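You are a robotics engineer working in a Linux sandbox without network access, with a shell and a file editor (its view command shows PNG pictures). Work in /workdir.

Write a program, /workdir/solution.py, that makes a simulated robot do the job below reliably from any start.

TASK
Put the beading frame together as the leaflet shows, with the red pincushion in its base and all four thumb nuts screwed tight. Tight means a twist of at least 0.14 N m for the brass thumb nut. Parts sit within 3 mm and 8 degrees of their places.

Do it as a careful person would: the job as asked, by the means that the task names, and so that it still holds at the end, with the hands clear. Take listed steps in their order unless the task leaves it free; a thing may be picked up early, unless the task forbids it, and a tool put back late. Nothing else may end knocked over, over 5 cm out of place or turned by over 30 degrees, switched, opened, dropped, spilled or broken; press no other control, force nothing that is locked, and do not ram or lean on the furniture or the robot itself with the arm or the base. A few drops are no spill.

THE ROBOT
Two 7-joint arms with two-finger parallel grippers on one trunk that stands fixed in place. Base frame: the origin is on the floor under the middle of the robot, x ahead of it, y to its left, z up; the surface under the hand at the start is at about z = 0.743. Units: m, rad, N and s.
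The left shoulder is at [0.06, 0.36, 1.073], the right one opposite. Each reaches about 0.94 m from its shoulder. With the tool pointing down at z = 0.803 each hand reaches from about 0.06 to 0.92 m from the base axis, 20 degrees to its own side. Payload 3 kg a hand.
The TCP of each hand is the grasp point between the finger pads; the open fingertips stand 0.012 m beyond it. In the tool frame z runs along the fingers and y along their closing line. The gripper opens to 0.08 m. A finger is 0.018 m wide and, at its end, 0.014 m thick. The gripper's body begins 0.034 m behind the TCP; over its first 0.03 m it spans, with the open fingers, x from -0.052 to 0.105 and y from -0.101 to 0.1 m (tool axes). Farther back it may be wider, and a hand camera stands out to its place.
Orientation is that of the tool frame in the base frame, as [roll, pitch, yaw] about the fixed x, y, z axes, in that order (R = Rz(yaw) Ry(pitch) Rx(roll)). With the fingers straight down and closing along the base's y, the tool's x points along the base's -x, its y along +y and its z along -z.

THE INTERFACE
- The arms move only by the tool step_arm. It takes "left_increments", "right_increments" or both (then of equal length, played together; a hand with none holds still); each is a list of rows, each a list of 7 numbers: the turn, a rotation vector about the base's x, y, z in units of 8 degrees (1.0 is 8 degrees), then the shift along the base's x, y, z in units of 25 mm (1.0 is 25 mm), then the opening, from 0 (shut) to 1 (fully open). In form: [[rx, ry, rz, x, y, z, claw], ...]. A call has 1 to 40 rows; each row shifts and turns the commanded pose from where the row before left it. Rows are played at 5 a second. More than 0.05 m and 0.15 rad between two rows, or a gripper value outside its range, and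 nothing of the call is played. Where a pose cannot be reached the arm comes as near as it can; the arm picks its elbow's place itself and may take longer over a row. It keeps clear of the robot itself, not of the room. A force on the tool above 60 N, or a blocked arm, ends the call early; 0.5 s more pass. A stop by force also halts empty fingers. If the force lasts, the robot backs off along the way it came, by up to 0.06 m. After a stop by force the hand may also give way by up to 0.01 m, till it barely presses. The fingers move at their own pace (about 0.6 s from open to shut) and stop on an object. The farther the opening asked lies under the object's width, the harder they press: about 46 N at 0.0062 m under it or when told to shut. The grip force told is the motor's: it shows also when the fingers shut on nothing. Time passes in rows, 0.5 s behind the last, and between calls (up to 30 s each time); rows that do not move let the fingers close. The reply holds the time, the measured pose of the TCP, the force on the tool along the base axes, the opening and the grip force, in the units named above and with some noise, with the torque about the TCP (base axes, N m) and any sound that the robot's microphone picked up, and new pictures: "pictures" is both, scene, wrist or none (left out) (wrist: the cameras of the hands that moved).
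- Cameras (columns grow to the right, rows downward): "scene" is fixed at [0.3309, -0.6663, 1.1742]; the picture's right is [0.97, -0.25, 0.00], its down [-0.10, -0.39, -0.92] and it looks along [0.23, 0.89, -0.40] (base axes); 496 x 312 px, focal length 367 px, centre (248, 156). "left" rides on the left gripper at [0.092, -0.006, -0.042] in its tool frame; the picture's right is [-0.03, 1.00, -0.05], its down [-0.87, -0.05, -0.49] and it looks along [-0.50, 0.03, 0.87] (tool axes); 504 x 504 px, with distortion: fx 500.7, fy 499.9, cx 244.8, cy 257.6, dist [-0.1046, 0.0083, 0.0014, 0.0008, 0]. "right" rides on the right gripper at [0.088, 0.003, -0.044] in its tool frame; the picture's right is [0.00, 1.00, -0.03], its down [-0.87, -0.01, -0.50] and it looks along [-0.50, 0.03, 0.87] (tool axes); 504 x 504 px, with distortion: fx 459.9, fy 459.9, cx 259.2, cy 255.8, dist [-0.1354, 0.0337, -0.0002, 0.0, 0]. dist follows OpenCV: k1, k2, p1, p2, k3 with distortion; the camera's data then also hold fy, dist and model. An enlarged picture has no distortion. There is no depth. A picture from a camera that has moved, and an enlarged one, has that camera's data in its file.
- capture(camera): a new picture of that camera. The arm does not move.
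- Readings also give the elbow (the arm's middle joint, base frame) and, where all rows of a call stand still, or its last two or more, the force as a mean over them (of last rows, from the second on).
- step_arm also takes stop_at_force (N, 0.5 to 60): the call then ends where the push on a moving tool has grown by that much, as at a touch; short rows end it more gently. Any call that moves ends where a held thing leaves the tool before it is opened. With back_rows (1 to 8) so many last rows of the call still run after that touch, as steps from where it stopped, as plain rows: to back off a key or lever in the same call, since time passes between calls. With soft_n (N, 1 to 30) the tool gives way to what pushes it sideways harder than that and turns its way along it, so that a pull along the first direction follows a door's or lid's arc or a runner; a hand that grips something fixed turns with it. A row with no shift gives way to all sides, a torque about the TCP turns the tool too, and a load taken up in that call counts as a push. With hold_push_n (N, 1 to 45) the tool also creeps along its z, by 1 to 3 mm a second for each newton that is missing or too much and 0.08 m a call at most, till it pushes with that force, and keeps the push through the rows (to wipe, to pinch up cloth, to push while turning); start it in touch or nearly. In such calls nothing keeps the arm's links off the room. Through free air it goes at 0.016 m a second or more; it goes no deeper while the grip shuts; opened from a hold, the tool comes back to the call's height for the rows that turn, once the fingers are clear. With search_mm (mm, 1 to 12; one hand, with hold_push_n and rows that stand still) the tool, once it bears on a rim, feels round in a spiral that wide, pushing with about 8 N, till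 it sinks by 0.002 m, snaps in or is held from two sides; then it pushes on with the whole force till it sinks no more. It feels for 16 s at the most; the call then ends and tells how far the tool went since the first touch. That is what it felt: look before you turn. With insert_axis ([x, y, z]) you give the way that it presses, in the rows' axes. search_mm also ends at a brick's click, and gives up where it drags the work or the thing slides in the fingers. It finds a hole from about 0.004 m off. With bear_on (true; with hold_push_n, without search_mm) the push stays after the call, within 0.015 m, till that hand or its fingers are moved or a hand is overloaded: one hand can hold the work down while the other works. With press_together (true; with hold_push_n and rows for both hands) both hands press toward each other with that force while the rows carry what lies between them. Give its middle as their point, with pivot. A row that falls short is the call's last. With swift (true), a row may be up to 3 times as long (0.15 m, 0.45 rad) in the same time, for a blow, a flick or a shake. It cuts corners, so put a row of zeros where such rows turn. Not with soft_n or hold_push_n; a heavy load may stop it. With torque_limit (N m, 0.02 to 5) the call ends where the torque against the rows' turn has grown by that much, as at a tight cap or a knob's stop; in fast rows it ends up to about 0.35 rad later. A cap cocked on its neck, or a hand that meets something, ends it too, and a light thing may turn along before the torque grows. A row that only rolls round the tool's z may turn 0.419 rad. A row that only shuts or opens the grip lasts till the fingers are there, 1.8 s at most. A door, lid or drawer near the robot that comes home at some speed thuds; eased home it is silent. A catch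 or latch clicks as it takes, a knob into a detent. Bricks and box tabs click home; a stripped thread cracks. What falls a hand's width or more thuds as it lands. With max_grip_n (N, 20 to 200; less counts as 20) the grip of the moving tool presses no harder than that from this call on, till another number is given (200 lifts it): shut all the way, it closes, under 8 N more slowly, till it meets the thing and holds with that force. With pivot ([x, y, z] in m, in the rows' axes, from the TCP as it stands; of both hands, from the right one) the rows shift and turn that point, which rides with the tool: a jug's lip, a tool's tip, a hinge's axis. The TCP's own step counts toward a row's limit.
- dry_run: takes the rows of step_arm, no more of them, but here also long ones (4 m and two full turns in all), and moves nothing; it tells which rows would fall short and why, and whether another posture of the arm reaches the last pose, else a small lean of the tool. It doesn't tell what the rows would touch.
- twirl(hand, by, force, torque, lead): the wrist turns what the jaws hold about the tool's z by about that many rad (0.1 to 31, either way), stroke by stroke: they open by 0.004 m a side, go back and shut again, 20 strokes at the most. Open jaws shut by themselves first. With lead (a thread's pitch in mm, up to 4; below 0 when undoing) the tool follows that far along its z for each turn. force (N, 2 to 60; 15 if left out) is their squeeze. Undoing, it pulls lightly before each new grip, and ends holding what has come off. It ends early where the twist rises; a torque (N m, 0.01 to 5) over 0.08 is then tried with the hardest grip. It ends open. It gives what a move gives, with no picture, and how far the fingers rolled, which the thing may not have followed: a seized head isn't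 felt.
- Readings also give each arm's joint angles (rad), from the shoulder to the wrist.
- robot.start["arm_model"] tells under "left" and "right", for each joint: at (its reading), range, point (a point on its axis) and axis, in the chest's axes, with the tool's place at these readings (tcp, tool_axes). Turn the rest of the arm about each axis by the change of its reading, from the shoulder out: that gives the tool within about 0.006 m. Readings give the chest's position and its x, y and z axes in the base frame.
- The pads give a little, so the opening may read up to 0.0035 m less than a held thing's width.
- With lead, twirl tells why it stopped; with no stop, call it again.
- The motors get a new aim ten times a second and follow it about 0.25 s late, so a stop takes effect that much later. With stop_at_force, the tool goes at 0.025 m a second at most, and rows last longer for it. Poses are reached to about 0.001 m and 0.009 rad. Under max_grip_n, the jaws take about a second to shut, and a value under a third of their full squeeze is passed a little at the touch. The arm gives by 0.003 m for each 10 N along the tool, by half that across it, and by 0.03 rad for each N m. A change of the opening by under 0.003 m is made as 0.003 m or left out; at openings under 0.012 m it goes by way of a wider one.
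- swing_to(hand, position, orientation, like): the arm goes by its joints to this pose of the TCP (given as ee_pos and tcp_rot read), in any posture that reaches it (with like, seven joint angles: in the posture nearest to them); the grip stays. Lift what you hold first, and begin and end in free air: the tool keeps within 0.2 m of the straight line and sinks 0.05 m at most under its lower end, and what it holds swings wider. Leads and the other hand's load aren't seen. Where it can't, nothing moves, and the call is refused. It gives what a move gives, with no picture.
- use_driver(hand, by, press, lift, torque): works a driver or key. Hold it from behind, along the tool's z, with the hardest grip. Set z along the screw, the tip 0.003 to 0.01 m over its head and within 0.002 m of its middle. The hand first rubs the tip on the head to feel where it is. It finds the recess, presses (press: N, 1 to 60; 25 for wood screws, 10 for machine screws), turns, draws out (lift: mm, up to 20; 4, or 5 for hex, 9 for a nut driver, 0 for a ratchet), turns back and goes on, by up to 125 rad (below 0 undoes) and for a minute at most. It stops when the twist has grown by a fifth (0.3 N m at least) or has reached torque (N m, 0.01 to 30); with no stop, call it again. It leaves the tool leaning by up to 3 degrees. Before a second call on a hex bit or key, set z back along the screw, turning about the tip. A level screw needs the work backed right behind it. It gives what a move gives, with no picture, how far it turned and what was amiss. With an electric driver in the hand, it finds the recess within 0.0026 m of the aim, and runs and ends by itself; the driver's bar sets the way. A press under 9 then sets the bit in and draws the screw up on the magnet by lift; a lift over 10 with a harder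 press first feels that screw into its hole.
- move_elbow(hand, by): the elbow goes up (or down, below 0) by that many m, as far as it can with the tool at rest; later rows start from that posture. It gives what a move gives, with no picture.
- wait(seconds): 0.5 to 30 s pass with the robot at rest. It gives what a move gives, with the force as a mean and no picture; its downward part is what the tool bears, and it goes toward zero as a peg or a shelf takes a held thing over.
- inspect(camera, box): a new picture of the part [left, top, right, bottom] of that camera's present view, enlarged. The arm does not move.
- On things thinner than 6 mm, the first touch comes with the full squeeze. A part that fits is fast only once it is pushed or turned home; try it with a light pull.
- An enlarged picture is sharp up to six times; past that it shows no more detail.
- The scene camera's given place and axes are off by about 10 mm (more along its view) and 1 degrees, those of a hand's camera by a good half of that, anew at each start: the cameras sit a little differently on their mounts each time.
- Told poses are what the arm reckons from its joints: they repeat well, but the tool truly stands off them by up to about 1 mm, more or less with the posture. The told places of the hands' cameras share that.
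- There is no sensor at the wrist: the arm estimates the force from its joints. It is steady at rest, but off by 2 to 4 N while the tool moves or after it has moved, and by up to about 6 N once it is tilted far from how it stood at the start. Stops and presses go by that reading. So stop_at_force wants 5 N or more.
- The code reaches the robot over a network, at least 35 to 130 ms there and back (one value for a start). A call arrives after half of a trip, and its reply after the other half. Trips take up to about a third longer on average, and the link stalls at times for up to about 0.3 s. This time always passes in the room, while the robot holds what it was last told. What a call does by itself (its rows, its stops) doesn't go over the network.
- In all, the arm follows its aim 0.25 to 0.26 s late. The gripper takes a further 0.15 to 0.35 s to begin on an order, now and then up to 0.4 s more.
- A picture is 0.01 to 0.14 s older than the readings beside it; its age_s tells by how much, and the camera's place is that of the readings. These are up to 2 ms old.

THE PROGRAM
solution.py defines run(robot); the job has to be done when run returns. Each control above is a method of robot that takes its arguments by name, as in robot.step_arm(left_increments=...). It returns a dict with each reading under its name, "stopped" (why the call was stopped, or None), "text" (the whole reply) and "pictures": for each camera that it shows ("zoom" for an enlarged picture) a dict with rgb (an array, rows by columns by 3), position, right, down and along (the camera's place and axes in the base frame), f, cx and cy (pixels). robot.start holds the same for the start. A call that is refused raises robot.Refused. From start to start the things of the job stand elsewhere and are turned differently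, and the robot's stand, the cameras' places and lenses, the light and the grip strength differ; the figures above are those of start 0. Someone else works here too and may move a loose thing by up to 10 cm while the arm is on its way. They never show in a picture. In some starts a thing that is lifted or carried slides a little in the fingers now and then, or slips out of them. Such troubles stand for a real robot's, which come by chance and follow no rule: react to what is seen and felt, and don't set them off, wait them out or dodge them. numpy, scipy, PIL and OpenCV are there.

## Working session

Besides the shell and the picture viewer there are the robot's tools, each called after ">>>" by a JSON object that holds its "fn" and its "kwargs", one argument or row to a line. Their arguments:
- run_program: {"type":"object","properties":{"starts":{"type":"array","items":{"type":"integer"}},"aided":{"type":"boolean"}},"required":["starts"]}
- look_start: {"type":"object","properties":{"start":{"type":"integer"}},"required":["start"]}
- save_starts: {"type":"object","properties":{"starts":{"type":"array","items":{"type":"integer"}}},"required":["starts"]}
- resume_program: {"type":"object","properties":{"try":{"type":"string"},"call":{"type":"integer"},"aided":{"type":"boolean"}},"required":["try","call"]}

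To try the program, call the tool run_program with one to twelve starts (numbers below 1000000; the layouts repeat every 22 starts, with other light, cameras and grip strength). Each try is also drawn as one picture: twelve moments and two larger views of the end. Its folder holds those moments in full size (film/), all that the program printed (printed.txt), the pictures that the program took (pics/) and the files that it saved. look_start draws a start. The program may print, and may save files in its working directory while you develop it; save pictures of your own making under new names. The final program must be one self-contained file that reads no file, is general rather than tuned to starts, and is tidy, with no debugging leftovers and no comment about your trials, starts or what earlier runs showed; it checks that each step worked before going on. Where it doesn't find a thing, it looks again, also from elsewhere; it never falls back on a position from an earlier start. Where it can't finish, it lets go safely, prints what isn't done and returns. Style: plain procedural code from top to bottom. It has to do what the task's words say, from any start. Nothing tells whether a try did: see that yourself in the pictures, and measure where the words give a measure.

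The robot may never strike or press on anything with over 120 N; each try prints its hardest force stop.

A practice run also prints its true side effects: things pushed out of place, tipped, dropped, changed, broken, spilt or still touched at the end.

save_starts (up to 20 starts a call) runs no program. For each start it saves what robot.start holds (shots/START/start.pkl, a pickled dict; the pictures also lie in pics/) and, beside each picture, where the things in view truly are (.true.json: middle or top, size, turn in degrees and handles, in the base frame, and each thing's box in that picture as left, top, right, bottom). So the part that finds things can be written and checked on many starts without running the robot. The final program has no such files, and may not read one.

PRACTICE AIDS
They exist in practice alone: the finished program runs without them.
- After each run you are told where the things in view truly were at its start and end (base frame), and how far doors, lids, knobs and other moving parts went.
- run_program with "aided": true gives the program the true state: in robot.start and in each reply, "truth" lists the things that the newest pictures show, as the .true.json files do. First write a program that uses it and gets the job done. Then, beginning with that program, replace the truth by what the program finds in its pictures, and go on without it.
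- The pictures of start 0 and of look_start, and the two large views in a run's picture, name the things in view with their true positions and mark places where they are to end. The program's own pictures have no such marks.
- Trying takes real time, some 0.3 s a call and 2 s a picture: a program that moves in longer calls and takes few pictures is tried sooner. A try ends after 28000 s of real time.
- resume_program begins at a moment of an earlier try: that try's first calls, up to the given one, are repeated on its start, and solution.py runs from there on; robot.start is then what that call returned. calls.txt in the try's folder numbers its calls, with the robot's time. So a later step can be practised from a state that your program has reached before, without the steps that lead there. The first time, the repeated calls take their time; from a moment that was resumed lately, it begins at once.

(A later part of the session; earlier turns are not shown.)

```bash
cd /workdir && cat src/80_nuts.py
```

```text
# ---------------------------------------------------------------- screwing the nuts down

PITCH = 1 * MM
# A nut runs freely for more than this many radians before it meets the roller.
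FREE_RUN = 29.0
TIGHT = 0.14
STROKE_STEP = 2 * np.pi / FOLDS["nut"]


def in_steps(start, end, step):
    return np.linspace(start, end, int(abs(end - start) / step) + 2)[1:]


def start_thread(job, target):
    """Turns the held nut onto the stud that it touches, with a light push. Gives the angle."""
    hand = job["held"]["hand"]
    tools, costs = carrying_poses(job, target)
    present = length(turn_vector(rot_of(tools) @ rot_of(job["aim"][hand]).T)).argmin()
    angles = in_steps(0, np.cumprod(np.roll(costs < HOPELESS, -present)[1:15]).sum() * STROKE_STEP, 0.08)
    tool = shifted(tools[present], (job["aim"][hand][2, 3] - tools[present, 2, 3] - 1.2 * MM) * Z)
    path = shifted(spun(tool, place_of(target), angles), -np.outer(angles / (2 * np.pi) * PITCH, Z))
    follow(job, hand, path, exact=False, max_grip_n=20)
    return angles[-1]


def plan_stroke(job, hand, seated):
    """The cost, the first tool pose and the angle of the best stroke, with the fingertips just above the roller."""
    rots = turn(np.arange(-60, 61, 7.5)[:, None] * DEG * Y) @ DOWN
    grasps = pose(-0.003 * rots[:, :, 2], rots)
    grasps = shifted(grasps, -apply(grasps, finger_points(0.0))[..., 2:].min(1) * Z)
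    tools = seated @ symmetries("nut")[:, None] @ grasps
    costs = tool_costs(hand, tools, HOLDS["nut"][0] * MM, obstacles(job, {"kind": "nut", "frame": seated}), job["table"])[0]
    steps = stroke_lengths(costs[None])[0]
    totals = costs + np.take_along_axis(costs, (np.arange(len(costs))[:, None] + steps) % len(costs), 0) + 30 / np.maximum(steps, 0.5)
    best = np.unravel_index(totals.argmin(), totals.shape)
    return totals[best], tools[best], steps[best] * STROKE_STEP


def measure_nut(job, hand, seat, rot):
    """The pose that the nut on that stud has once it is down, and how far above that it is now."""
    views = look_at(job, hand, [part_points(job, seated_part(job, seat), 0.02)], rot, 2, nearest=0.15)
    tip, score = measure_stud(job, views, seat_frame(job, legs_under(job, seat)[0]))
    if score < 0.8 * SEEN:
        look_over(job, hand, place_of(job["base"]))
        raise RuntimeError("the frame is not where it was")
    seated = tip + (seat["local"][2, 3] - STUD_TIP * job["scale"]) * Z
    frame, score = max((fit(views, job["shapes"]["nut"], pose(seated + gap * Z), (3, 2, 1.5, 1, 1), SLACK["nut"])
                        for gap in (0, THREAD_LENGTH / 2, THREAD_LENGTH)), key=lambda found: found[1])
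    if not on_stud(frame, score, seated):
        frame, score = examine(job, views, "nut", pose(seated + 0.7 * THREAD_LENGTH * Z))
    if not on_stud(frame, score, seated):
        seat["doubts"] += 1
        if score > 1.5 * SEEN:
            job["loose"].append({"kind": "nut", "frame": frame, "score": score})
        if score > 1.5 * SEEN or seat["doubts"] > 1:
            give_up_seat(job, seat)
        look_over(job, hand, place_of(job["base"]))
        raise RuntimeError("the nut is not to be seen on its stud")
    return pose(at_height(place_of(frame), seated[2])), frame[2, 3] - seated[2]


def on_stud(frame, score, seated):
    return score > SEEN and length(place_of(frame)[:2] - seated[:2]) < 0.004 and frame[2, 2] > np.cos(15 * DEG)


def make_stroke(job, hand, tool, path, grip, torque_limit):
    """Grips the nut, turns it and lets go. Gives the angle, and the twist that the fingers were relieved of."""
    opening, width = job["opening"][hand], HOLDS["nut"][0] * MM * job["scale"]
    settle(job, hand, tool, 0.7 * MM)
    try:
        set_opening(job, hand, 0.0, max_grip_n=grip)
        if abs(job["now"][hand + "_grip_width"] - width) > 0.005:
            raise RuntimeError("the fingers did not close on the nut as they should")
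        follow(job, hand, path, torque_limit=torque_limit)
        twist = job["now"][hand + "_torque"][2]
    finally:
        set_opening(job, hand, opening, exact=False)
    angle = wrap(-turn_vector(rot_of(job["aim"][hand]) @ rot_of(tool).T)[2] - 2.5) + 2.5
    return angle, twist - job["now"][hand + "_torque"][2]


def is_tight(twists):
    """Whether the nut has stood well over the twist asked for three times, or that twist many times."""
    return sum(twist > 1.5 * TIGHT for twist in twists[-9:]) >= 3 or len(twists) >= 18 and sorted(twists)[-6] > TIGHT


def screw_down(job, hand, seat, tool, centre, stroke):
    """Long strokes with a light grip, and short firm ones that press the loose base down. Gives the twists of the firm ones."""
    quick, limit = 0.38 if tool[2, 2] < -0.9999 else 0.135, max(seat["turned"], FREE_RUN) + 40
    twists, angle, firm = [], 0.0, seat["turned"] > FREE_RUN
    # The pads hold best on the flats of the knurl, so the firm strokes begin at several angles.
    starts = itertools.cycle(spun(shifted(tool, 0.0015 * Z), centre, (0, 0.115, 0.23)))
    while not is_tight(twists) and seat["turned"] < limit:
        if angle > 0.3:
            follow(job, hand, spun(job["aim"][hand], centre, -in_steps(0, angle, quick)), exact=False)
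            lift_elbow(job, hand)
        if firm:
            start = next(starts)
            angle, twist = make_stroke(job, hand, start, spun(shifted(start, -0.003 * Z), centre, in_steps(0, 0.14, 0.013)), 200, 0.3)
            twists = twists + [twist] if max(twists[-2:] + [twist]) > 0.55 * TIGHT else []
        else:
            free = seat["turned"] + stroke < FREE_RUN
            angle, _ = make_stroke(job, hand, shifted(tool, 0.8 * PITCH * Z * free),
                                   spun(tool, centre, in_steps(0, stroke, quick if free else 0.135)), 20, 0.45 if free else 0.27)
        seat["turned"] += max(angle, 0.5)
        firm = bool(twists) or not firm and seat["turned"] > FREE_RUN
    return twists


def tighten(job, seat):
    """Screws a started nut down. It is done once it has stood the twist and is then seen to be down."""
    plans = {hand: plan_stroke(job, hand, seat_frame(job, seat)) for hand in HANDS}
    hand = min(HANDS, key=lambda hand: plans[hand][0] + 0.8 * parked(job, hand))
    park(job, OTHER[hand])
    seated, gap = measure_nut(job, hand, seat, rot_of(plans[hand][1]))
    if is_tight(twists := seat["twists"]):
        seat.update(done=gap < 0.0027, twists=[])
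        if not seat["done"]:
            raise RuntimeError("the nut binds before it is down")
        print(f"A nut is down and has stood {sorted(twists)[-3]:.2f} N m or more three times.")
        return
    if seat["turned"] > FREE_RUN and gap > 0.7 * THREAD_LENGTH:
        seat["turned"] = 0.0
    cost, tool, stroke = plan_stroke(job, hand, seated)
    if cost >= HOPELESS:
        look_over(job, hand, place_of(seated), remap=True)
        raise RuntimeError("there is no room to turn the nut")
    job["opening"][hand] = HOLDS["nut"][0] * MM * job["scale"] + 0.01
    travel(job, hand, raised(hand, tool, 0.03))
    try:
        if move(job, hand, tool, stop_at_force=10):
            raise RuntimeError("something kept the fingers from the nut")
        seat["twists"] = screw_down(job, hand, seat, tool, place_of(seated), stroke)
    finally:
        move(job, hand, raised(hand, job["aim"][hand], 0.05), exact=False)
    if not is_tight(seat["twists"]):
        raise RuntimeError("the nut has not become tight")
```

```bash
cd /workdir && cat src/90_main.py; cat src/10_base.py
```

```text
# ---------------------------------------------------------------- the job

MOST_STEPS, MOST_TROUBLES = 180, 40
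SEARCH_PLACES = np.array([(0, 0, 0), (-0.22, 0, 0), (-0.2, -0.3, 0), (0.08, -0.3, 0), (-0.2, 0.3, 0), (0.08, 0.3, 0)])


def list_seats(scale):
    """The places of the parts on the base, in the order of the leaflet."""
    corners = list(itertools.product((-95, 95), (-65, 65)))
    places = ([("cushion", 0, 0, 0, 0)] + [("leg", x, y, 0, 0) for x, y in corners] + [("slat", x, 0, 65, 90) for x in (-95, 95)]
              + [("roller", 0, y, 76, 0) for y in (-65, 65)] + [("nut", x, y, 89, 0) for x, y in corners])
    return [{"kind": kind, "local": pose(np.multiply(place, scale * MM), turn(heading * DEG * Z)), "filled": False, "done": False}
            for kind, *place, heading in places]


def get_to_know(job):
    """Finds the base, calibrates the cameras on it, and finds the parts and what stands round them."""
    for hand in HANDS:
        move(job, hand, within_reach(hand, shifted(job["aim"][hand], Z * (1.16 - job["aim"][hand][2, 3])), EASY_SPAN))
    views, base = survey(job)
    if base is None:
        raise RuntimeError("the base is not to be seen")
    closer = []
    for hand in ("right", "left"):
        park(job, OTHER[hand])
        closer += views_round_base(job, hand, base)
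    if not calibrate(job, views + closer, base):
        raise RuntimeError("the cameras could not be calibrated on the base")
    job.update(seats=list_seats(job["scale"]), loose=[], mistaken=[], searches=0, last_seen=place_of(job["base"]),
               grasps={kind: list_grasps(job, kind) for kind in COUNTS})
    look_over_table(job, views)
    job["first_seen"] = list(job["loose"])


def seek(job):
    """Looks for missing parts: where one was last seen, then over the whole table, then closely round the base."""
    count = job["searches"]
    job["searches"] += 1
    if count == 1:
        return look_over_table(job, survey(job)[0])
    place = job["last_seen"] if count in (0, 2) else place_of(job["base"]) + SEARCH_PLACES[(count - 3) % len(SEARCH_PLACES)]
    return look_over(job, "left" if place[1] > (0.25 if count == 2 else 0) else "right", place)


def next_step(job):
    if "maps" not in job:
        return get_to_know(job)
    if held := job["held"]:
        held["tries"] += 1
        fits = held["seat"] and not held["stopover"] and carrying_poses(job, entry_frame(job, held["seat"]))[1].min() < HOPELESS
        return mount(job) if fits and held["tries"] <= 3 else set_aside(job)
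    undone = [seat for seat in job["seats"] if not seat["done"]]
    if started := [seat for seat in undone if seat["filled"]]:
        return tighten(job, started[0])
    seats = [seat for seat in undone if seat["kind"] == undone[0]["kind"]]
    parts = [part for part in job["loose"] if part["kind"] == undone[0]["kind"]]
    if len(parts) < len(seats) and job["searches"] < (3 if parts else 3 + len(SEARCH_PLACES)):
        return seek(job)
    if not parts:
        job.update(searches=0, mistaken=[])
        raise RuntimeError(f"a {undone[0]['kind']} is nowhere to be seen")
    plan = len(undone) == len(job["seats"]) - 1 and plan_clearing(job) or plan_next(job, parts, seats)
    if plan["cost"] >= HOPELESS or plan["part"]["kind"] == "nut" and failures_at(job, plan["part"]).sum() > 1:
        return reconsider(job, plan["part"], plan["seat"])
    return take(job, plan)


def left_to_do(job):
    return [seat["kind"] for seat in job.get("seats") or list_seats(1.0) if not seat["done"]]


def succeeds(step, job, *arguments):
    try:
        step(job, *arguments)
    except (RuntimeError, ValueError, job["robot"].Refused) as trouble:
        print(f"Trouble: {trouble}.")
        return False
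    return True


def run(robot):
    job, troubles = new_job(robot), 0
    for _ in range(MOST_STEPS):
        if not left_to_do(job) or troubles >= MOST_TROUBLES:
            break
        troubles += not succeeds(next_step, job)
    for _ in range(3):
        if job["held"]:
            succeeds(set_aside, job)
    for hand in HANDS:
        succeeds(park, job, hand)
    print(f"Not done: {', '.join(left_to_do(job))}." if left_to_do(job) else "The frame is together and its four nuts are tight.")
"""Assembles the beading frame: pincushion, four legs, two slats, two rollers, four thumb nuts.

The hand cameras are calibrated on the base and then find the parts and whatever stands round them.
Each part is measured where it lies, in the fingers and in its seat; each nut is turned until it stands the twist.
A step that fails raises a RuntimeError, and the next step is chosen from what is seen then.
"""
import contextlib
import itertools

import cv2
import numpy as np
from scipy import ndimage
from scipy.fft import fft2, ifft2
from scipy.optimize import least_squares, linear_sum_assignment
from scipy.spatial.transform import Rotation

HANDS = ("left", "right")
OTHER = {"left": "right", "right": "left"}
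SIDE = {"left": 1.0, "right": -1.0}
X, Y, Z = np.eye(3)
DOWN = np.diag([-1.0, 1.0, -1.0])
MM = 0.001
DEG = np.pi / 180
NOMINAL_TABLE = 0.743


# ---------------------------------------------------------------- poses (4 x 4 matrices)

def unit(v):
    return v / np.maximum(np.linalg.norm(v, axis=-1, keepdims=True), 1e-12)


def length(v):
    return np.linalg.norm(v, axis=-1)


def dot(a, b):
    return (a * b).sum(-1)


def wrap(angle, period=2 * np.pi):
    return (angle + period / 2) % period - period / 2


def turn(vector):
    return Rotation.from_rotvec(vector).as_matrix()


def turn_vector(rot):
    return Rotation.from_matrix(rot).as_rotvec()


def turn_between(a, b):
    axis = np.cross(a, b)
    return unit(axis) * np.arctan2(length(axis), dot(a, b))


def pose(place=(0, 0, 0), rot=np.eye(3)):
    place, rot = np.asarray(place, float), np.asarray(rot, float)
    out = np.zeros(np.broadcast_shapes(place.shape[:-1], rot.shape[:-2]) + (4, 4))
    out[..., :3, :3], out[..., :3, 3], out[..., 3, 3] = rot, place, 1
    return out


def place_of(frame):
    return frame[..., :3, 3]


def rot_of(frame):
    return frame[..., :3, :3]


def inverse(frame):
    return np.linalg.inv(frame)


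def shifted(frame, by):
    return pose(place_of(frame) + by, rot_of(frame))


def nudged(frame, change):
    """The frame after a small turn and shift in its own axes."""
    return frame @ pose(change[..., 3:6], turn(change[..., :3]))


def spun(frame, centre, angles):
    """The frame's poses after turns by those angles, clockwise from above, round the centre."""
    return pose(centre, turn(-np.reshape(angles, (-1, 1)) * Z)) @ pose(-centre) @ frame


def rotate(frame, vectors):
    return vectors @ np.swapaxes(rot_of(frame), -1, -2)


def apply(frame, points):
    points = np.asarray(points, float)
    if points.ndim == 1:
        return rot_of(frame) @ points + place_of(frame)
    return rotate(frame, points) + place_of(frame)[..., None, :]


def grid(*axes):
    return np.stack(np.meshgrid(*axes, indexing="ij"), -1).reshape(-1, len(axes))
```

```bash
cd /workdir && cat src/20_arm.py; cat src/60_room.py
```

```text
# ---------------------------------------------------------------- the arms

UPPER_ARM, FOREARM, FOREARM_BEND = 0.3266, 0.3928, 0.2116
WRIST_OFFSET, TOOL_LENGTH = 0.088, 0.207
LONGEST_SPAN, EASY_SPAN = 0.716, 0.71
ROLL_RANGE = (-3.55, 1.98)
FULL_OPENING = 0.08


def shoulder(hand):
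    return np.array([0.06, 0.36 * SIDE[hand], 1.073])


def arm_shape(hand, tip, along):
    """Elbow, wrist, forearm direction and wrist offset direction of an arm that keeps its elbow up."""
    flange = tip - TOOL_LENGTH * along
    forearm = unit((flange - shoulder(hand)) * [1, 1, 0]) - 0.35 * Z
    for _ in range(5):
        outward = unit(forearm - dot(forearm, along)[..., None] * along)
        wrist = flange - WRIST_OFFSET * outward
        line = unit(wrist - shoulder(hand))
        span = np.clip(length(wrist - shoulder(hand)), 0.1, UPPER_ARM + FOREARM - 1e-6)[..., None]
        part = (span ** 2 + UPPER_ARM ** 2 - FOREARM ** 2) / (2 * span)
        elbow = shoulder(hand) + part * line + np.sqrt(UPPER_ARM ** 2 - part ** 2) * unit(Z - line * line[..., 2:])
        link = unit(wrist - elbow)
        forearm = np.cos(FOREARM_BEND) * link - np.sin(FOREARM_BEND) * unit(Z - link * link[..., 2:])
    return elbow, wrist, forearm, outward


def wrist_roll(hand, tool):
    """The angle of the last joint at that tool pose."""
    along, back = tool[..., :3, 2], -tool[..., :3, 0]
    outward = arm_shape(hand, place_of(tool), along)[3]
    angle = SIDE[hand] * np.arctan2(dot(np.cross(back, outward), along), dot(back, outward))
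    return wrap(angle - np.mean(ROLL_RANGE)) + np.mean(ROLL_RANGE)


def rolled(hand, tip, along, roll):
    """The tool pose with that tip, direction and angle of the last joint."""
    outward = arm_shape(hand, tip, along)[3]
    across = SIDE[hand] * np.sin(roll) * np.cross(along, outward) - np.cos(roll) * outward
    return pose(tip, np.stack([across, np.cross(along, across), along], -1))


def strain(hand, tool):
    """0 where the arm reaches the tool pose with ease, 1 or more where it does not reach it."""
    along = tool[..., :3, 2]
    _, wrist, forearm, _ = arm_shape(hand, place_of(tool), along)
    span = length(wrist - shoulder(hand))
    radius = length((wrist - shoulder(hand))[..., :2])
    bend = np.arccos(np.clip(dot(forearm, along), -1, 1))
    roll = abs(wrist_roll(hand, tool) - np.mean(ROLL_RANGE)) - np.ptp(ROLL_RANGE) / 2
    twist = np.arccos(np.clip(dot(unit(np.cross(forearm, along)), unit(np.cross(Z, forearm))), -1, 1))
    crossing = np.min([length((point - shoulder(OTHER[hand]))[..., :2]) for point in (wrist, place_of(tool))], axis=0)
    return np.max([1 + (span - LONGEST_SPAN) / 0.056, (0.30 - radius) / 0.08, (0.55 - bend) / 0.25, (0.34 - crossing) / 0.06,
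                   (twist - 0.9) / 0.6, 1 + roll / 0.3, 0 * span], axis=0)


def tool_path(hand, start, end):
    """Tool poses along the straight line, turning the way that keeps the last joint in its range."""
    rolls = wrist_roll(hand, start), wrist_roll(hand, end)
    shift = place_of(end) - place_of(start)
    twist = turn_vector(rot_of(end) @ rot_of(start).T)
    steps = int(max(length(shift) / 0.035, length(twist) / 0.11, abs(rolls[1] - rolls[0]) / 0.11)) + 1
    share = np.linspace(0, 1, steps + 1)[1:, None]
    tips = place_of(start) + share * shift
    if abs(rolls[1] - rolls[0]) < 1.0:
        return pose(tips, turn(share * twist) @ rot_of(start))
    along = turn(share * turn_between(start[:3, 2], end[:3, 2])) @ start[:3, 2]
    return rolled(hand, tips, along, rolls[0] + share * (rolls[1] - rolls[0]))


def joint_axes(job, hand):
    """Direction and a point of each joint's axis as the arm stands now."""
    model, chain, axes = job["now"]["arm_model"][hand], pose(job["now"]["chest position"]), []
    for axis, point, change in zip(unit(np.array(model["axis"])), np.array(model["point"]),
                                   np.subtract(job["now"][hand + "_joint angles"], model["at"])):
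        axes.append((rotate(chain, axis), apply(chain, point)))
        chain = chain @ pose(point, turn(axis * change)) @ pose(-point)
    return axes


def call(job, control, **arguments):
    reply = getattr(job["robot"], control)(**arguments)
    job["now"].update(reply)
    job["at_rest"] = control in ("wait", "inspect")
    return reply


def tool_pose(job, hand):
    now = job["now"]
    return pose(now[hand + "_ee_pos"], Rotation.from_euler("xyz", now[hand + "_tcp_rot"]).as_matrix())


def holding(job, hand):
    return job["held"] if job["held"] and job["held"]["hand"] == hand else None


def apart(one, two, distance=0.006):
    return length(place_of(one) - place_of(two)) > distance or length(turn_vector(rot_of(one) @ rot_of(two).T)) > 0.06


def follow(job, hand, path, exact=True, **options):
    """Plays the tool poses as rows. Tells whether a stop that the options ask for ended the move."""
    rows, last = [], job["aim"][hand]
    for tool in path:
        twist, shift = turn_vector(rot_of(tool) @ rot_of(last).T), place_of(tool) - place_of(last)
        only_rolls = length(shift) + length(np.cross(twist, tool[:3, 2])) < 1e-9
        parts = int(max(length(twist) / (0.4 if only_rolls else 0.14), length(shift) / 0.045)) + 1
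        rows += [[*(twist / (8 * DEG) / parts), *(shift / 0.025 / parts), job["opening"][hand] / FULL_OPENING]] * parts
        last = tool
    for first in range(0, len(rows), 40):
        stopped = call(job, "step_arm", **{hand + "_increments": np.round(rows[first:first + 40], 7).tolist()}, **options)["stopped"]
        if stopped:
            break
    reached = tool_pose(job, hand)
    job["aim"][hand] = reached if stopped or apart(reached, last) or "hold_push_n" in options else last
    if (held := holding(job, hand)) and (job["now"][hand + "_grip_width"] < 0.5 * held["width"] or "left the tool" in str(stopped)):
        job.update(held=None, last_seen=place_of(reached), searches=0)
        job["opening"][hand] = FULL_OPENING
        raise RuntimeError(f"the {held['kind']} left the fingers")
    if (stopped or exact and apart(reached, last, 0.01)) and not options.keys() & {"stop_at_force", "torque_limit", "hold_push_n"}:
        raise RuntimeError(f"the {hand} hand did not get there: {stopped or 'out of reach'}")
    return bool(stopped)


def move(job, hand, tool, **options):
    return follow(job, hand, tool_path(hand, job["aim"][hand], tool), **options)


def lift_elbow(job, hand):
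    """Brings the elbow back up if it has swung out, since reach and clearance are planned with it up."""
    tool = job["aim"][hand]
    if job["now"][hand + "_elbow"][2] < arm_shape(hand, place_of(tool), tool[:3, 2])[0][2] - 0.022:
        call(job, "move_elbow", hand=hand, by=0.4)
        job["aim"][hand] = tool_pose(job, hand)


def centre_elbow(job, hand):
    """Brings the elbow exactly over the line from shoulder to wrist. The hand has to be in free air."""
    lift_elbow(job, hand)
    tool, angles = job["aim"][hand], job["now"][hand + "_joint angles"]
    x, y, _ = arm_shape(hand, place_of(tool), tool[:3, 2])[1] - shoulder(hand)
    if abs(angles[2]) > 0.18:
        with contextlib.suppress(job["robot"].Refused):
            call(job, "swing_to", hand=hand, position=place_of(tool).tolist(),
                 orientation=Rotation.from_matrix(rot_of(tool)).as_euler("xyz").tolist(),
                 like=[float(-SIDE[hand] * np.arctan2(y, x)), angles[1], 0.0, *angles[3:]])


def wall_gap(job, points):
    foot, normal = job["wall"]
    return (foot - points) @ normal


def cruise(job, hand, path):
    """Follows a path through free air. Where the arm has little room it goes bit by bit, so that the elbow cannot drift out."""
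    tight = wall_gap(job, arm_shape(hand, place_of(path), path[:, :3, 2])[0]).min() < 0.3
    tight |= "maps" in job and room_under(arm_points(hand, path)[:, 5:], job["maps"]["arm"]).min() < 0.07
    for piece in np.array_split(path, 1 + tight * (len(path) // 7)):
        if tight:
            centre_elbow(job, hand)
        follow(job, hand, piece, exact=False)
    (centre_elbow if tight else lift_elbow)(job, hand)


def cruise_to(job, hand, tool):
    cruise(job, hand, tool_path(hand, job["aim"][hand], tool))


def settle(job, hand, tool, tolerance=0.3 * MM, **options):
    """Moves to the pose and takes out the sideways error that friction in the joints leaves."""
    for _ in range(6):
        if move(job, hand, tool, **options):
            return True
        reached = tool_pose(job, hand)
        shift, twist = place_of(reached) - place_of(tool), turn_vector(rot_of(reached) @ rot_of(tool).T)
        if length(shift[:2]) < tolerance and abs(twist[2]) < tolerance / 0.08:
            break
        job["aim"][hand] = pose(place_of(tool) + 0.6 * shift, turn(0.5 * twist) @ rot_of(tool))
    return False


def set_opening(job, hand, opening, **options):
    job["opening"][hand] = min(opening, FULL_OPENING)
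    follow(job, hand, [job["aim"][hand]], **options)


# ---------------------------------------------------------------- keeping clear of things

MAP = new_area((0.1, -0.85), (1.1, 1.9), 2 * MM)
SIDE_ROOM = 0.58
# Points on the gripper's body, on its camera and on the box opposite, in the tool's frame.
PALM = MM * np.vstack([grid([x], np.linspace(-98, 98, count), [z]) for x, z, count in
                       [(0, -34, 23)] + [(side * x, z, count) for side in (-1, 1) for x, z, count in
                                         ((7, -34, 23), (14, -34, 23), (21, -41, 23), (27, -52, 15), (32, -70, 11), (32, -95, 9))]]
                      + [grid([x], [-17, -6, 6, 17], [z])
                         for x, z in ((50, -68), (72, -53), (83, -47), (94, -41), (102, -52), (109, -63))]
                      + [grid([-32, -43, -53], [-15, -5, 5, 15], [-41]), grid([-53], [-15, -5, 5, 15], [-60, -80])])


def finger_points(opening):
    """Points on both fingers, in the tool's frame."""
    outline = [(0, 12, 14)] + [(side * x, z, thickness) for side in (-1, 1)
                               for x, z, thickness in ((5, 11.7, 14), (9, 7.5, 14), (10, -7, 15), (11, -22, 21))]
    return np.vstack([grid([x * MM], side * (opening / 2 + np.linspace(0, thickness * MM, 5)), [z * MM])
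                      for x, z, thickness in outline for side in (-1, 1)])


def arm_points(hand, tools):
    """The middles of balls that cover the wrist and the forearm, which bulges toward the robot's middle."""
    along = tools[..., :3, 2]
    elbow, wrist, forearm, outward = arm_shape(hand, place_of(tools), along)
    points = [place_of(tools) - back * along for back in (0.14, 0.18, 0.22, 0.25)] + [elbow]
    for back, aside, rise in ((0, 0.01, 0), (0, 0.067, 0), (0.06, 0.075, 0.01), (0.12, 0.07, 0.02),
                              (0.18, 0.05, 0.01), (0.23, 0, 0), (0.3, 0, 0)):
        points.append(wrist - back * forearm + aside * SIDE[hand] * np.cross(along, outward) + rise * Z)
    return np.stack(points, -2)


def cells_of(area, points):
    cells = np.rint((points[..., :2] - area["corner"]) / area["cell"]).astype(int)
    return tuple(np.moveaxis(np.clip(cells, 0, np.array(area["counts"]) - 1), -1, 0))


def room_under(points, heights, area=MAP):
    return points[..., 2] - heights[cells_of(area, points)]


def grown(heights, by):
    steps = round(by / MAP["cell"])
    squared = cv2.dilate(heights, np.ones((3, 3)), iterations=round(0.41 * steps))
    return cv2.dilate(squared, cv2.getStructuringElement(cv2.MORPH_CROSS, (3, 3)), iterations=steps - round(0.41 * steps))


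def skin_of(job, part):
    return apply(part["frame"], job["shapes"][part["kind"]]["skin"])


def heights_of(job, parts):
    heights = np.full(MAP["counts"], job["table"], np.float32)
    for part in parts:
        skin = skin_of(job, part)
        np.maximum.at(heights, cells_of(MAP, skin), np.float32(skin[:, 2]))
    return heights


def seat_frame(job, seat):
    return job["base"] @ seat["local"]


def seated_part(job, seat):
    return {"kind": seat["kind"], "frame": seat_frame(job, seat), "seat": seat}


def assembled(job):
    """The base and the parts that are in their seats."""
    return [{"kind": "base", "frame": job["base"]}] + [seated_part(job, seat) for seat in job["seats"] if seat["filled"]]


def built_shape(job):
    """The base and the large bodies of the parts in their seats, as one shape."""
    solids = list(DRAWINGS["base"]["solids"])
    for seat in job["seats"]:
        rot, place = rot_of(seat["local"]), place_of(seat["local"]) / (MM * job["scale"])
        solids += [(form, place + rot @ middle, abs(rot) @ half) for form, middle, half in DRAWINGS[seat["kind"]]["solids"]
                   if seat["filled"] and max(half) >= 20]
    return make_shape({**DRAWINGS["base"], "solids": solids}, job["scale"])


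def same_part(one, two):
    return one["kind"] == two["kind"] and length(place_of(one["frame"]) - place_of(two["frame"])) < 0.008


def find_wall(job, views):
    """A point at the foot of the wall where the table ends on the left, and the direction into the wall."""
    origin, normals = at_height(place_of(job["base"]), job["table"]), turn(np.arange(-35, 36)[:, None] * DEG * Z) @ Y
    distances, along = np.arange(0.42, 0.85, 0.004), np.linspace(-0.4, 0.2, 40)
    points = origin + normals[:, None, None] * distances[:, None, None] + np.cross(normals, Z)[:, None, None] * along[:, None]
    total, count = 0, 0
    for view in views:
        seen, shade = shows(view, points), np.log(sample(cv2.blur(np.float32(view["rgb"]), (3, 3)), project(view, points)) + 20) @ MIX.T
        both = seen[:, 4:] & seen[:, :-4]
        total, count = total + (shade[:, 4:] - shade[:, :-4]) * both[..., None], count + both
    steps = total / np.maximum(count, 1)[..., None]
    scores = length((steps / (length(steps)[..., None] + 0.1)).mean(2))
    angle, distance = np.unravel_index(scores.argmax(), scores.shape)
    return (origin + normals[angle] * distances[distance + 2], normals[angle]) if scores.max() > 0.4 else (origin + SIDE_ROOM * Y, Y)


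def heights_in(job, views):
    relief = measure_relief(views, new_area(MAP["corner"], np.multiply(MAP["counts"], MAP["cell"]), 5 * MM), job["table"], 0.3)
    return np.float32(relief["heights"][cells_of(relief, cell_places(MAP))])


def map_things(job, views):
    """Maps the heights of all things that are not parts of the kit."""
    job["things"] = heights_in(job, views)
    # The strip between the robot and the nearest bare cells is out of view, but also off the table.
    bare = job["things"] < job["table"] + 0.02
    job["things"][:int(np.median(bare.argmax(0)[bare.any(0)])) + 12] = job["table"]
    job["wall"] = find_wall(job, views)
    job["things"][wall_gap(job, at_height(cell_places(MAP), 0.0)) < 0.015] = 2.0
    for part in assembled(job):
        unmap(job, part)


def unmap(job, part):
    """Takes a part of the kit out of the map of the other things."""
    things, levels = job["things"], skin_of(job, part)[:, 2]
    halo = grown(heights_of(job, [part]), 0.034 if part["kind"] == "leg" else 0.024) > job["table"] + MM
    if FOLDS[part["kind"]] == 24:
        halo &= cv2.morphologyEx(things, cv2.MORPH_OPEN, np.ones((17, 17))) < levels.max() + 0.06
    things[halo] = np.minimum(things[halo], levels.min() + 0.005)


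def obstacles(job, without=None, parts=None):
    """Height maps, grown by the room that fingers, gripper and arm need."""
    parts = heights_of(job, [part for part in parts or job["loose"] + assembled(job) if not (without and same_part(part, without))])
    both = np.maximum(parts, job["things"])
    return {"parts": parts, "near parts": grown(parts, 0.004), "things": grown(job["things"], 0.008),
            "all": grown(both, 0.01), "wide": np.maximum(grown(parts, 0.02), grown(job["things"], 0.04)),
            "arm": np.max([grown(both, radius) + drop for radius, drop in ((0.066, 0.025), (0.054, 0.045), (0.034, 0.056))], axis=0)}


def moving_points(job, hand):
    """Points on the gripper, the fingers and what they hold, in the tool's frame."""
    points = [PALM[::2], finger_points(job["now"][hand + "_grip_width"])[::2]]
    if held := holding(job, hand):
        points.append(apply(held["frame"], job["shapes"][held["kind"]]["points"][::7]))
    return np.vstack(points)


def headroom(job, hand, tools, layer):
    """The least height of the hand, its load and the arm above the mapped things, per tool pose."""
    return np.minimum(room_under(apply(tools, moving_points(job, hand)), job["maps"][layer]).min(-1),
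                      room_under(arm_points(hand, tools), job["maps"]["arm"]).min(-1))


def within_reach(hand, tools, span=LONGEST_SPAN):
    """The tool poses, drawn toward the shoulder or away from it where the arm needs that."""
    for _ in range(4):
        wrist = arm_shape(hand, place_of(tools), tools[..., :3, 2])[1] - shoulder(hand)
        excess = np.maximum(length(wrist) - span, 0) - np.maximum(0.25 - length(wrist[..., :2]), 0)
        tools = shifted(tools, -unit(wrist * [1, 1, 0]) * excess[..., None])
    return tools


@contextlib.contextmanager
def attempt(job, hand, tool):
    """Keeps the tool pose in mind as a bad one if what is done there goes wrong."""
    try:
        yield
    except RuntimeError:
        job["failures"].append((hand, tool))
        raise


def mistrust(job, hand, tools, radius=0.03):
    """What speaks against tool poses that are like those at which something has gone wrong."""
    return sum(((1.7 + (hand == failed_hand)) * np.exp(-(length(np.cross(tools[..., :3, 1], failed[:3, 1])) / 0.4) ** 2
                                                       - length(place_of(tools - failed)) / radius)
                for failed_hand, failed in job["failures"]), np.zeros(tools.shape[:-2]))


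def risk_of_loss(job, hand, tools):
    """From 0 to 1: how far a held nut hangs over places that fingers cannot get at, in or behind the frame or among tall things."""
    if not holding(job, hand) or job["held"]["kind"] != "nut":
        return np.zeros(tools.shape[:-2])
    local = apply(inverse(job["base"]), place_of(tools)[..., None, :] - np.outer((0, 0.05, 0.1), X))
    inside = np.min((0.15, 0.12) - abs(local[..., :2]), axis=-1).max(-1)
    tall = job["maps"]["things"][cells_of(MAP, place_of(tools))] - job["table"] - 0.02
    return np.clip(np.maximum(inside, tall) / 0.06, 0, 1)


def skirting(job, hand, path):
    """The path, bowed round the places where the load could be lost."""
    if risk_of_loss(job, hand, path).sum() < 2:
        return path
    share, pulls = np.linspace(0, 1, len(path) + 1)[1:, None], grid(*[np.linspace(-0.25, 0.25, 11)] * 2, [0])
    paths = shifted(path, 4 * share * (1 - share) * pulls[:, None])
    steps = length(np.gradient(place_of(paths), axis=1))
    return paths[np.argmin((steps * (0.15 + risk_of_loss(job, hand, paths) + 5 * (strain(hand, paths) > 0.9))).sum(1))]


def travel(job, hand, goal):
    """Goes up, across and down to the goal, no higher than is needed to clear everything."""
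    start = job["aim"][hand]
    routes = []
    for height in np.arange(min(start[2, 3], goal[2, 3], 1.2), 1.22, 0.02):
        ends = within_reach(hand, np.array([shifted(tool, Z * max(height - tool[2, 3], 0)) for tool in (start, goal)]), EASY_SPAN)
        across = within_reach(hand, skirting(job, hand, tool_path(hand, *ends)), EASY_SPAN)
        upright = np.concatenate([tool_path(hand, start, ends[0]), tool_path(hand, goal, ends[1])])
        slanted = upright[length(upright[:, None, :2, 3] - [start[:2, 3], goal[:2, 3]]).min(1) > 0.008]
        room = headroom(job, hand, np.concatenate([ends, across]), "wide").min()
        room = min(room - 0.025, headroom(job, hand, np.concatenate([ends, slanted]), "all").min())
        routes.append((min(room, 0), height, ends[0], across))
        if room > 0:
            break
    *_, top, across = max(routes, key=lambda route: route[:2])
    if length(place_of(top) - place_of(start)) > 2 * MM:
        move(job, hand, top)
    cruise(job, hand, across)
    if apart(job["aim"][hand], across[-1]):
        move(job, hand, across[-1])
    if not np.allclose(job["aim"][hand], goal, atol=1e-4):
        move(job, hand, goal)


def vantage_points(job, hand, points, rot, nearest):
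    """Tool poses from which the camera sees the points, with what speaks against each, and its lines of sight."""
    centre, mount = points.mean(0), camera_in_tool(job, hand)
    outward = unit((centre - shoulder(hand)) * [1, 1, 0])
    rots = np.array([rot] + [rot_of(rolled(hand, centre + 0.1 * Z, unit(lean * outward - Z), roll))
                             for lean in (0, 0.5) for roll in (1.2, 0, -1.5, -3)])
    rays = unit(grid(np.linspace(-0.42, 0.42, 7), np.linspace(-0.36, 0.24, 5), [1]))
    spots = apply(mount, np.vstack([rays * nearest * farther for farther in (1, 1.2, 1.45, 1.75, 2.2)]))
    tools = pose(centre - rotate(pose(rot=rots), spots), rots[:, None]).reshape(-1, 4, 4)
    misfit = np.repeat(np.arange(len(rots)) > 0, len(spots)) * 1.5
    keep = np.flatnonzero((strain(hand, tools) < 0.9) & (tools[:, 2, 3] < 1.3))
    keep = keep[headroom(job, hand, tools[keep], "all") > 0.02]
    tools, eyes = tools[keep], place_of(tools[keep] @ mount)
    camera = {**job["lens"][hand], "frame": mount, "centre": np.array([job["lens"][hand][key] for key in ("cx", "cy")])}
    lost = ~shows({**camera, "open": open_pixels(job, hand, camera, np.eye(4))}, apply(inverse(tools), points))
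    sights = unit(eyes - centre)
    blocked = (room_under(centre + sights[:, None] * np.arange(0.07, 0.2, 0.01)[:, None], job["maps"]["all"]) < 0).any(1)
    misfit = misfit[keep] + 4 * lost.mean(1) + blocked + 0.7 * length(eyes - centre) / nearest + 4 * np.maximum(0.75 - sights[:, 2], 0)
    return tools, misfit + 1.5 * risk_of_loss(job, hand, tools) + 2 * mistrust(job, hand, tools, 0.1), sights


def look_at(job, hand, groups, rot, count, nearest=0.16):
    """Pictures of each group of points from some well-separated places, with the tool turned as given if it can be."""
    tools, misfit, sights = vantage_points(job, hand, np.vstack(groups), rot, nearest)
    if not len(tools):
        raise RuntimeError("there is no place to look from")
    chosen, views = [], []
    for _ in range(count):
        chosen.insert(0, misfit.argmin())
        misfit = misfit + 2.5 * np.exp(-length(sights - sights[chosen[0]]) / 0.3)
    for tool in tools[chosen]:
        with attempt(job, hand, tool):
            travel(job, hand, tool)
        views += [picture(job, hand, group) for group in groups]
    return views
```

```bash
cd /workdir && cat tmp/pics.py; cat dev/log.py; cat dev/run1.py; cat tmp/tg.sh; awk '$2>1250 && $2<1900' runs/039_start301/calls.txt | awk '{printf "%s:%s:%s ", $1,$2,substr($4,1,4)} END{print ""}' | cut -c1-6000
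```

```text
from lib import *
import json
def pics(R):
    out={}
    for p in glob.glob(run_dir(R)+'/pics/*_zoom.json'):
        j=json.load(open(p));out[int(os.path.basename(p).split('_')[0])]=(j,p[:-4]+'png')
    return dict(sorted(out.items()))
def target(j,z=.76):
    return on_level({'centre':np.array([j['cx'],j['cy']]),'f':j['f'],'frame':told_frame(j)},[252,252],z)
if __name__=='__main__':
    R,a,b=sys.argv[1],int(sys.argv[2]),int(sys.argv[3])
    for n,(j,p) in pics(R).items():
        if a<=n<=b: print(n,np.round(j['position'],2),np.round(target(j)[:2],2),round(j['f']))


import pickle,time as _t,os as _os
np.set_printoptions(precision=1,suppress=True,linewidth=250)
_LOG=open('log.txt','w');_DET=open('detail.txt','w');_N=[0];_V=open('views.seq','wb');_T0=_t.time();_TR={}
_NM={'cushion':'red pincushion','leg':'frame leg','slat':'side slat','roller':'taped roller','nut':'brass thumb nut'}
def log(*a):
    print(_N[0],*a,file=_LOG,flush=True);print('##',*a,file=_DET,flush=True)
def _d(a,b):
    return '%s %s'%((place_of(b)-place_of(a))*1e3,turn_vector(rot_of(b)@rot_of(a).T)/DEG)
_call=call
def call(job,control,**k):
    r=_call(job,control,**k);_N[0]+=1
    h=k.get('hand') or k.get('camera') or ('left' if 'left_increments' in k else 'right' if 'right_increments' in k else job.get('_h','left'));job['_h']=h
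    ex=[l for l in r['text'].split('\n') if not l.startswith(('left_','right_','chest','left joints','right joints','clock','stops so far'))]
    if control!='inspect' and (control!='wait' or ex): print(_N[0],job['now'].get('clock'),control[:5],h[0],{a:(len(b) if 'incr' in a else b) for a,b in k.items()},np.array(job['now'][h+'_ee_pos'])*1e3,'F',job['now'][h+'_wrist_force'],'T',job['now'][h+'_torque'],'w',job['now'][h+'_grip_width'],ex,file=_DET,flush=True)
    for l in ex:
        if control!='inspect' and not any(s in l for s in('as much as was asked','so far','arm can: row 1','torque grew')): log('   !',l[:150])
    return r
_picture=picture
def picture(job,hand,*a,**k):
    v=_picture(job,hand,*a,**k);v['n']=_N[0];v['tool']=tool_pose(job,hand);v['truth']=job['now'].get('truth');v['held']=job['held'] and dict(job['held'])
    pickle.dump({k:(cv2.imencode('.png',x)[1] if k=='rgb' else np.packbits(x>0) if k=='open' else x) for k,x in v.items()},_V);_V.flush()
    return v
def _wrap(name,after):
    f=globals()[name]
    def g(*a,**k):
        pre=a[0]['held']['frame'] if name=='check_hold' else None
        r=f(*a,**k);after(r if pre is None else pre,*a,**k);return r
    globals()[name]=g
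_F=[None]
def _fit(r,*a,**k): _F.append(r);del _F[:-30]
_wrap('fit',_fit)
_wrap('examine',lambda r,job,v,kind,g:log('  examine',kind,(place_of(r[0])-place_of(g))*1e3,'tilt %.0f'%(np.arccos(np.clip(r[0][2,2],-1,1))/DEG),'%.2f'%r[1]))
_wrap('study',lambda *a:_TR.update(st=1))
_wrap('plan_move',lambda *a:0)
_wrap('reconsider',lambda *a:(_TR.pop('st',0),log('reconsidered')))
_wrap('best_move',lambda p,*a:_TR.pop('st',0) and log('TAKE',p['part']['kind'],p['hand'],place_of(p['tool'])*1e3,'cost %.1f tilt %.0f open %.0f'%(p['cost'],np.arccos(min(1,-p['tool'][2,2]))/DEG,p['opening']*1e3),'stopover' if p['stopover'] else ''))
_wrap('check_hold',lambda pre,job:log('  hold',_d(pre,job['held']['frame']),'%.2f'%_TR['h'],'w',job['now'][job['held']['hand']+'_grip_width']))
_wrap('measure_seat',lambda r,job,h,seat,rot:log('  seat',place_of(r)*1e3,_d(seat_frame(job,seat),r),'%.2f %.2f'%(_F[-2][1],_F[-1][1]),'tilt %.0f'%(np.arccos(min(1,-rot[2,2]))/DEG)))
_wrap('settle',lambda r,job,h,tool,*a,**k:print('   settled',r,_d(tool,tool_pose(job,h)),file=_DET))
_wrap('lower',lambda r,job,tool,t,e:log('  lower',_d(tool,tool_pose(job,job['held']['hand']))))
_wrap('check_seat',lambda r,job,h,seat:log('  sits',_d(seat_frame(job,seat),_F[-1][0]),'%.2f'%_F[-1][1],'t',job['now']['clock'],'real %.0f'%(_t.time()-_T0)))
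_wrap('take_stock',lambda r,job,*a:log('stock',place_of(job['base'])*1e3,'%.4f'%job['scale'],[(p['kind'][0],round(p['score']*100)) for p in job['loose']]))
_wrap('fit_hold',lambda r,*a:_TR.update(h=r[1]))
_wrap('start_thread',lambda r,*a:log('  started %.1f'%r))
_wrap('measure_nut',lambda r,job,h,seat,rot:log('  nut',h,(place_of(r[0])-place_of(seat_frame(job,seat)))*1e3,'gap %.1f turned %.1f tilt %.0f'%(r[1]*1e3,seat['turned'],np.arccos(min(1,-rot[2,2]))/DEG),_TR.pop('r',''),'t',job['now']['clock'],'real %.0f'%(_t.time()-_T0)))
_wrap('make_stroke',lambda r,*a:_TR.update(r=_TR.get('r','')+(' L%.1f:%.0f'%(r[0],r[1]*100) if a[4]==20 else ' %.0f'%(r[1]*100))))
def _save(job,name):
    pickle.dump({k:v for k,v in job.items() if k not in('robot','maps','shapes')}|{'things':np.float16(job.get('things',0))},open(name,'wb'))
def _restore(robot,path):
    job=pickle.load(open(path,'rb'));job['robot']=robot;job.setdefault('failures',[]);job.setdefault('first_seen',list(job['loose']));job['now'].update(robot.start);job['things']=np.float32(job['things'])
    job['shapes']={k:make_shape(d,job['scale'],True) for k,d in DRAWINGS.items()};job['grasps']={k:list_grasps(job,k) for k in COUNTS};job['maps']=obstacles(job);_N[0]=int(path.split('ck')[-1][:-4]);return job

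_next=next_step;_run=run
def next_step(job):
    try: _next(job)
    except Exception as e:
        log('TROUBLE',repr(e));_TR['bad']=_TR.get('bad',0)+1
        if _TR['bad']>=18: raise KeyError('too many')
        raise
    finally: _save(job,f'ck{_N[0]}.pkl')
def print(*a,**k):
    import builtins
    builtins.print(*a,**k) if k else None if a[0].startswith('Trouble') else (log(*a),builtins.print(*a))
def run(robot):
    try: _run(robot)
    except Exception:
        import traceback;log(traceback.format_exc()[-500:])
    import resource;log('peak MB',resource.getrusage(resource.RUSAGE_SELF).ru_maxrss//1024,'cpu %.0f'%_t.process_time())
cd /workdir/runs; for d in $1_*; do echo "== $d"; grep -E "TROUBLE|first touch|Error|DROP|PINCH|RAKE" $d/log.txt | grep -v "forced drop" | grep -v "PINCH.*True" | sed 's/RuntimeError//;s/np.float64//g;s/np.int64//g;s/  */ /g;s/\[ /[/g;s/\(DROP [^]]*\]\).*/\1/' | cut -c1-100; done
863:1250.2:step 864:1251.6:wait 865:1251.6:insp 866:1252.9:step 867:1254.0:step 868:1254.9:step 869:1256.3:wait 870:1256.3:insp 871:1257.5:step 872:1258.9:wait 873:1259.0:insp 874:1259.8:step 875:1261.8:step 876:1262.5:step 877:1263.9:wait 878:1264.0:insp 879:1265.4:step 880:1266.2:step 881:1266.9:step 882:1267.7:step 883:1268.5:step 884:1269.3:step 885:1270.4:step 886:1273.8:step 887:1275.8:step 888:1277.4:step 889:1282.2:step 890:1283.6:wait 891:1283.7:insp 892:1284.7:step 893:1286.0:wait 894:1286.1:insp 895:1287.2:step 896:1288.0:step 897:1289.8:step 898:1290.5:step 899:1292.3:step 900:1295.7:step 901:1296.9:step 902:1299.9:step 903:1300.6:step 904:1301.4:step 905:1303.2:step 906:1306.6:step 907:1307.7:step 908:1310.9:step 909:1311.6:step 910:1313.4:step 911:1316.8:step 912:1317.8:step 913:1320.8:step 914:1321.5:step 915:1323.5:step 916:1326.9:step 917:1327.8:step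 918:1330.8:step 919:1331.6:step 920:1333.4:step 921:1336.8:step 922:1337.9:step 923:1340.9:step 924:1341.7:step 925:1343.5:step 926:1346.8:step 927:1348.0:step 928:1351.1:step 929:1351.9:step 930:1353.7:step 931:1360.7:step 932:1361.7:step 933:1364.6:step 934:1365.4:step 935:1366.6:step 936:1369.3:step 937:1371.0:step 938:1371.9:step 939:1372.7:step 940:1373.5:step 941:1375.1:step 942:1382.0:step 943:1383.2:step 944:1386.2:step 945:1387.2:step 946:1388.3:step 947:1391.1:step 948:1392.5:step 949:1393.7:step 950:1395.5:step 951:1403.4:step 952:1404.5:step 953:1410.5:step 954:1411.7:step 955:1412.7:step 956:1415.8:step 957:1417.5:step 958:1418.8:step 959:1419.8:step 960:1423.2:step 961:1424.3:step 962:1425.1:step 963:1426.3:step 964:1429.5:step 965:1431.1:step 966:1432.0:step 967:1432.9:step 968:1434.1:move 969:1434.9:step 970:1436.2:wait 971:1436.3:insp 972:1437.3:step 973:1438.7:wait 974:1438.7:insp 975:1447.4:step 976:1448.2:step 977:1449.9:move 978:1450.7:step 979:1452.0:wait 980:1452.1:insp 981:1458.7:step 982:1460.1:wait 983:1460.1:insp 984:1463.5:step 985:1464.9:wait 986:1465.0:insp 987:1471.2:step 988:1472.6:move 989:1473.5:step 990:1474.9:wait 991:1475.0:insp 992:1485.8:step 993:1487.2:wait 994:1487.2:insp 995:1488.6:step 996:1489.9:wait 997:1490.0:insp 998:1499.3:step 999:1500.5:step 1000:1501.7:move 1001:1502.4:step 1002:1505.0:step 1003:1505.8:step 1004:1507.8:step 1005:1515.1:step 1006:1516.0:move 1007:1517.5:step 1008:1518.9:wait 1009:1518.9:insp 1010:1520.1:step 1011:1520.9:move 1012:1521.7:step 1013:1523.1:step 1014:1523.9:step 1015:1524.8:move 1016:1525.5:step 1017:1526.9:step 1018:1527.9:step 1019:1528.8:move 1020:1529.6:step 1021:1530.9:step 1022:1532.7:step 1023:1533.8:move 1024:1534.6:step 1025:1536.0:wait 1026:1536.0:insp 1027:1539.5:step 1028:1540.3:move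 1029:1541.1:step 1030:1542.5:wait 1031:1542.5:insp 1032:1543.3:step 1033:1544.2:move 1034:1545.0:step 1035:1546.4:step 1036:1549.4:step 1037:1550.3:move 1038:1551.1:step 1039:1552.5:wait 1040:1552.5:insp 1041:1560.1:step 1042:1561.0:move 1043:1562.2:step 1044:1563.5:wait 1045:1563.6:insp 1046:1569.4:step 1047:1570.3:move 1048:1571.3:step 1049:1572.7:wait 1050:1572.7:insp 1051:1575.8:step 1052:1576.6:move 1053:1577.5:step 1054:1579.8:step 1055:1581.4:step 1056:1582.3:move 1057:1583.5:step 1058:1584.8:step 1059:1585.6:step 1060:1586.5:move 1061:1587.2:step 1062:1588.6:step 1063:1591.0:step 1064:1593.2:move 1065:1594.0:step 1066:1595.4:wait 1067:1595.4:insp 1068:1598.2:step 1069:1599.2:move 1070:1599.9:step 1071:1601.3:wait 1072:1601.4:insp 1073:1604.3:step 1074:1605.2:move 1075:1606.0:step 1076:1607.4:step 1077:1613.6:step 1078:1615.1:move 1079:1615.9:step 1080:1617.2:wait 1081:1617.3:insp 1082:1622.7:step 1083:1623.6:move 1084:1624.4:step 1085:1625.7:step 1086:1626.5:step 1087:1627.4:move 1088:1628.2:step 1089:1629.5:step 1090:1631.3:step 1091:1633.6:move 1092:1634.4:step 1093:1635.7:wait 1094:1635.8:insp 1095:1642.0:step 1096:1642.9:move 1097:1643.7:step 1098:1645.0:wait 1099:1645.1:insp 1100:1652.7:step 1101:1654.2:move 1102:1655.0:step 1103:1656.3:wait 1104:1656.4:insp 1105:1660.3:step 1106:1661.2:move 1107:1662.8:step 1108:1669.8:step 1109:1672.3:move 1110:1673.0:step 1111:1675.8:step 1112:1677.0:step 1113:1683.0:step 1114:1684.5:move 1115:1685.3:step 1116:1686.7:wait 1117:1686.7:insp 1118:1693.5:step 1119:1694.9:wait 1120:1694.9:insp 1121:1701.7:step 1122:1703.0:wait 1123:1703.1:insp 1124:1709.0:step 1125:1709.8:step 1126:1711.0:step 1127:1711.7:step 1128:1712.9:step 1129:1713.7:step 1130:1716.4:step 1131:1717.6:step 1132:1721.4:step 1133:1722.8:wait 1134:1722.8:insp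 1135:1729.4:step 1136:1730.8:wait 1137:1730.9:insp 1138:1735.0:step 1139:1736.4:wait 1140:1736.5:insp 1141:1738.5:step 1142:1739.8:wait 1143:1739.9:insp 1144:1744.8:step 1145:1747.0:step 1146:1748.3:wait 1147:1748.4:insp 1148:1750.2:step 1149:1751.5:wait 1150:1751.6:insp 1151:1753.0:step 1152:1754.3:wait 1153:1754.4:insp 1154:1757.5:step 1155:1758.9:wait 1156:1759.0:insp 1157:1761.0:step 1158:1761.8:step 1159:1762.6:step 1160:1764.1:step 1161:1765.3:step 1162:1767.1:step 1163:1768.4:wait 1164:1768.5:insp 1165:1772.2:step 1166:1773.5:wait 1167:1773.6:insp 1168:1774.8:step 1169:1776.2:wait 1170:1776.2:insp 1171:1777.3:step 1172:1778.1:step 1173:1779.4:wait 1174:1779.5:insp 1175:1781.0:step 1176:1781.7:step 1177:1783.0:step 1178:1791.6:step 1179:1793.5:step 1180:1794.5:step 1181:1796.1:step 1182:1804.8:step 1183:1806.0:step 1184:1807.3:wait 1185:1807.4:insp 1186:1808.4:step 1187:1809.8:wait 1188:1809.8:insp 1189:1810.9:step 1190:1811.7:step 1191:1813.5:step 1192:1814.3:step 1193:1815.1:step 1194:1815.8:step 1195:1816.6:step 1196:1818.2:step 1197:1823.3:step 1198:1824.5:step 1199:1827.4:step 1200:1828.2:step 1201:1830.2:step 1202:1833.6:step 1203:1834.7:step 1204:1837.7:step 1205:1838.5:step 1206:1839.3:step 1207:1841.0:step 1208:1844.4:step 1209:1845.6:step 1210:1848.6:step 1211:1849.3:step 1212:1850.1:step 1213:1851.9:step 1214:1855.4:step 1215:1856.5:step 1216:1859.5:step 1217:1860.3:step 1218:1862.1:step 1219:1865.5:step 1220:1866.6:step 1221:1869.6:step 1222:1870.4:step 1223:1872.2:step 
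```

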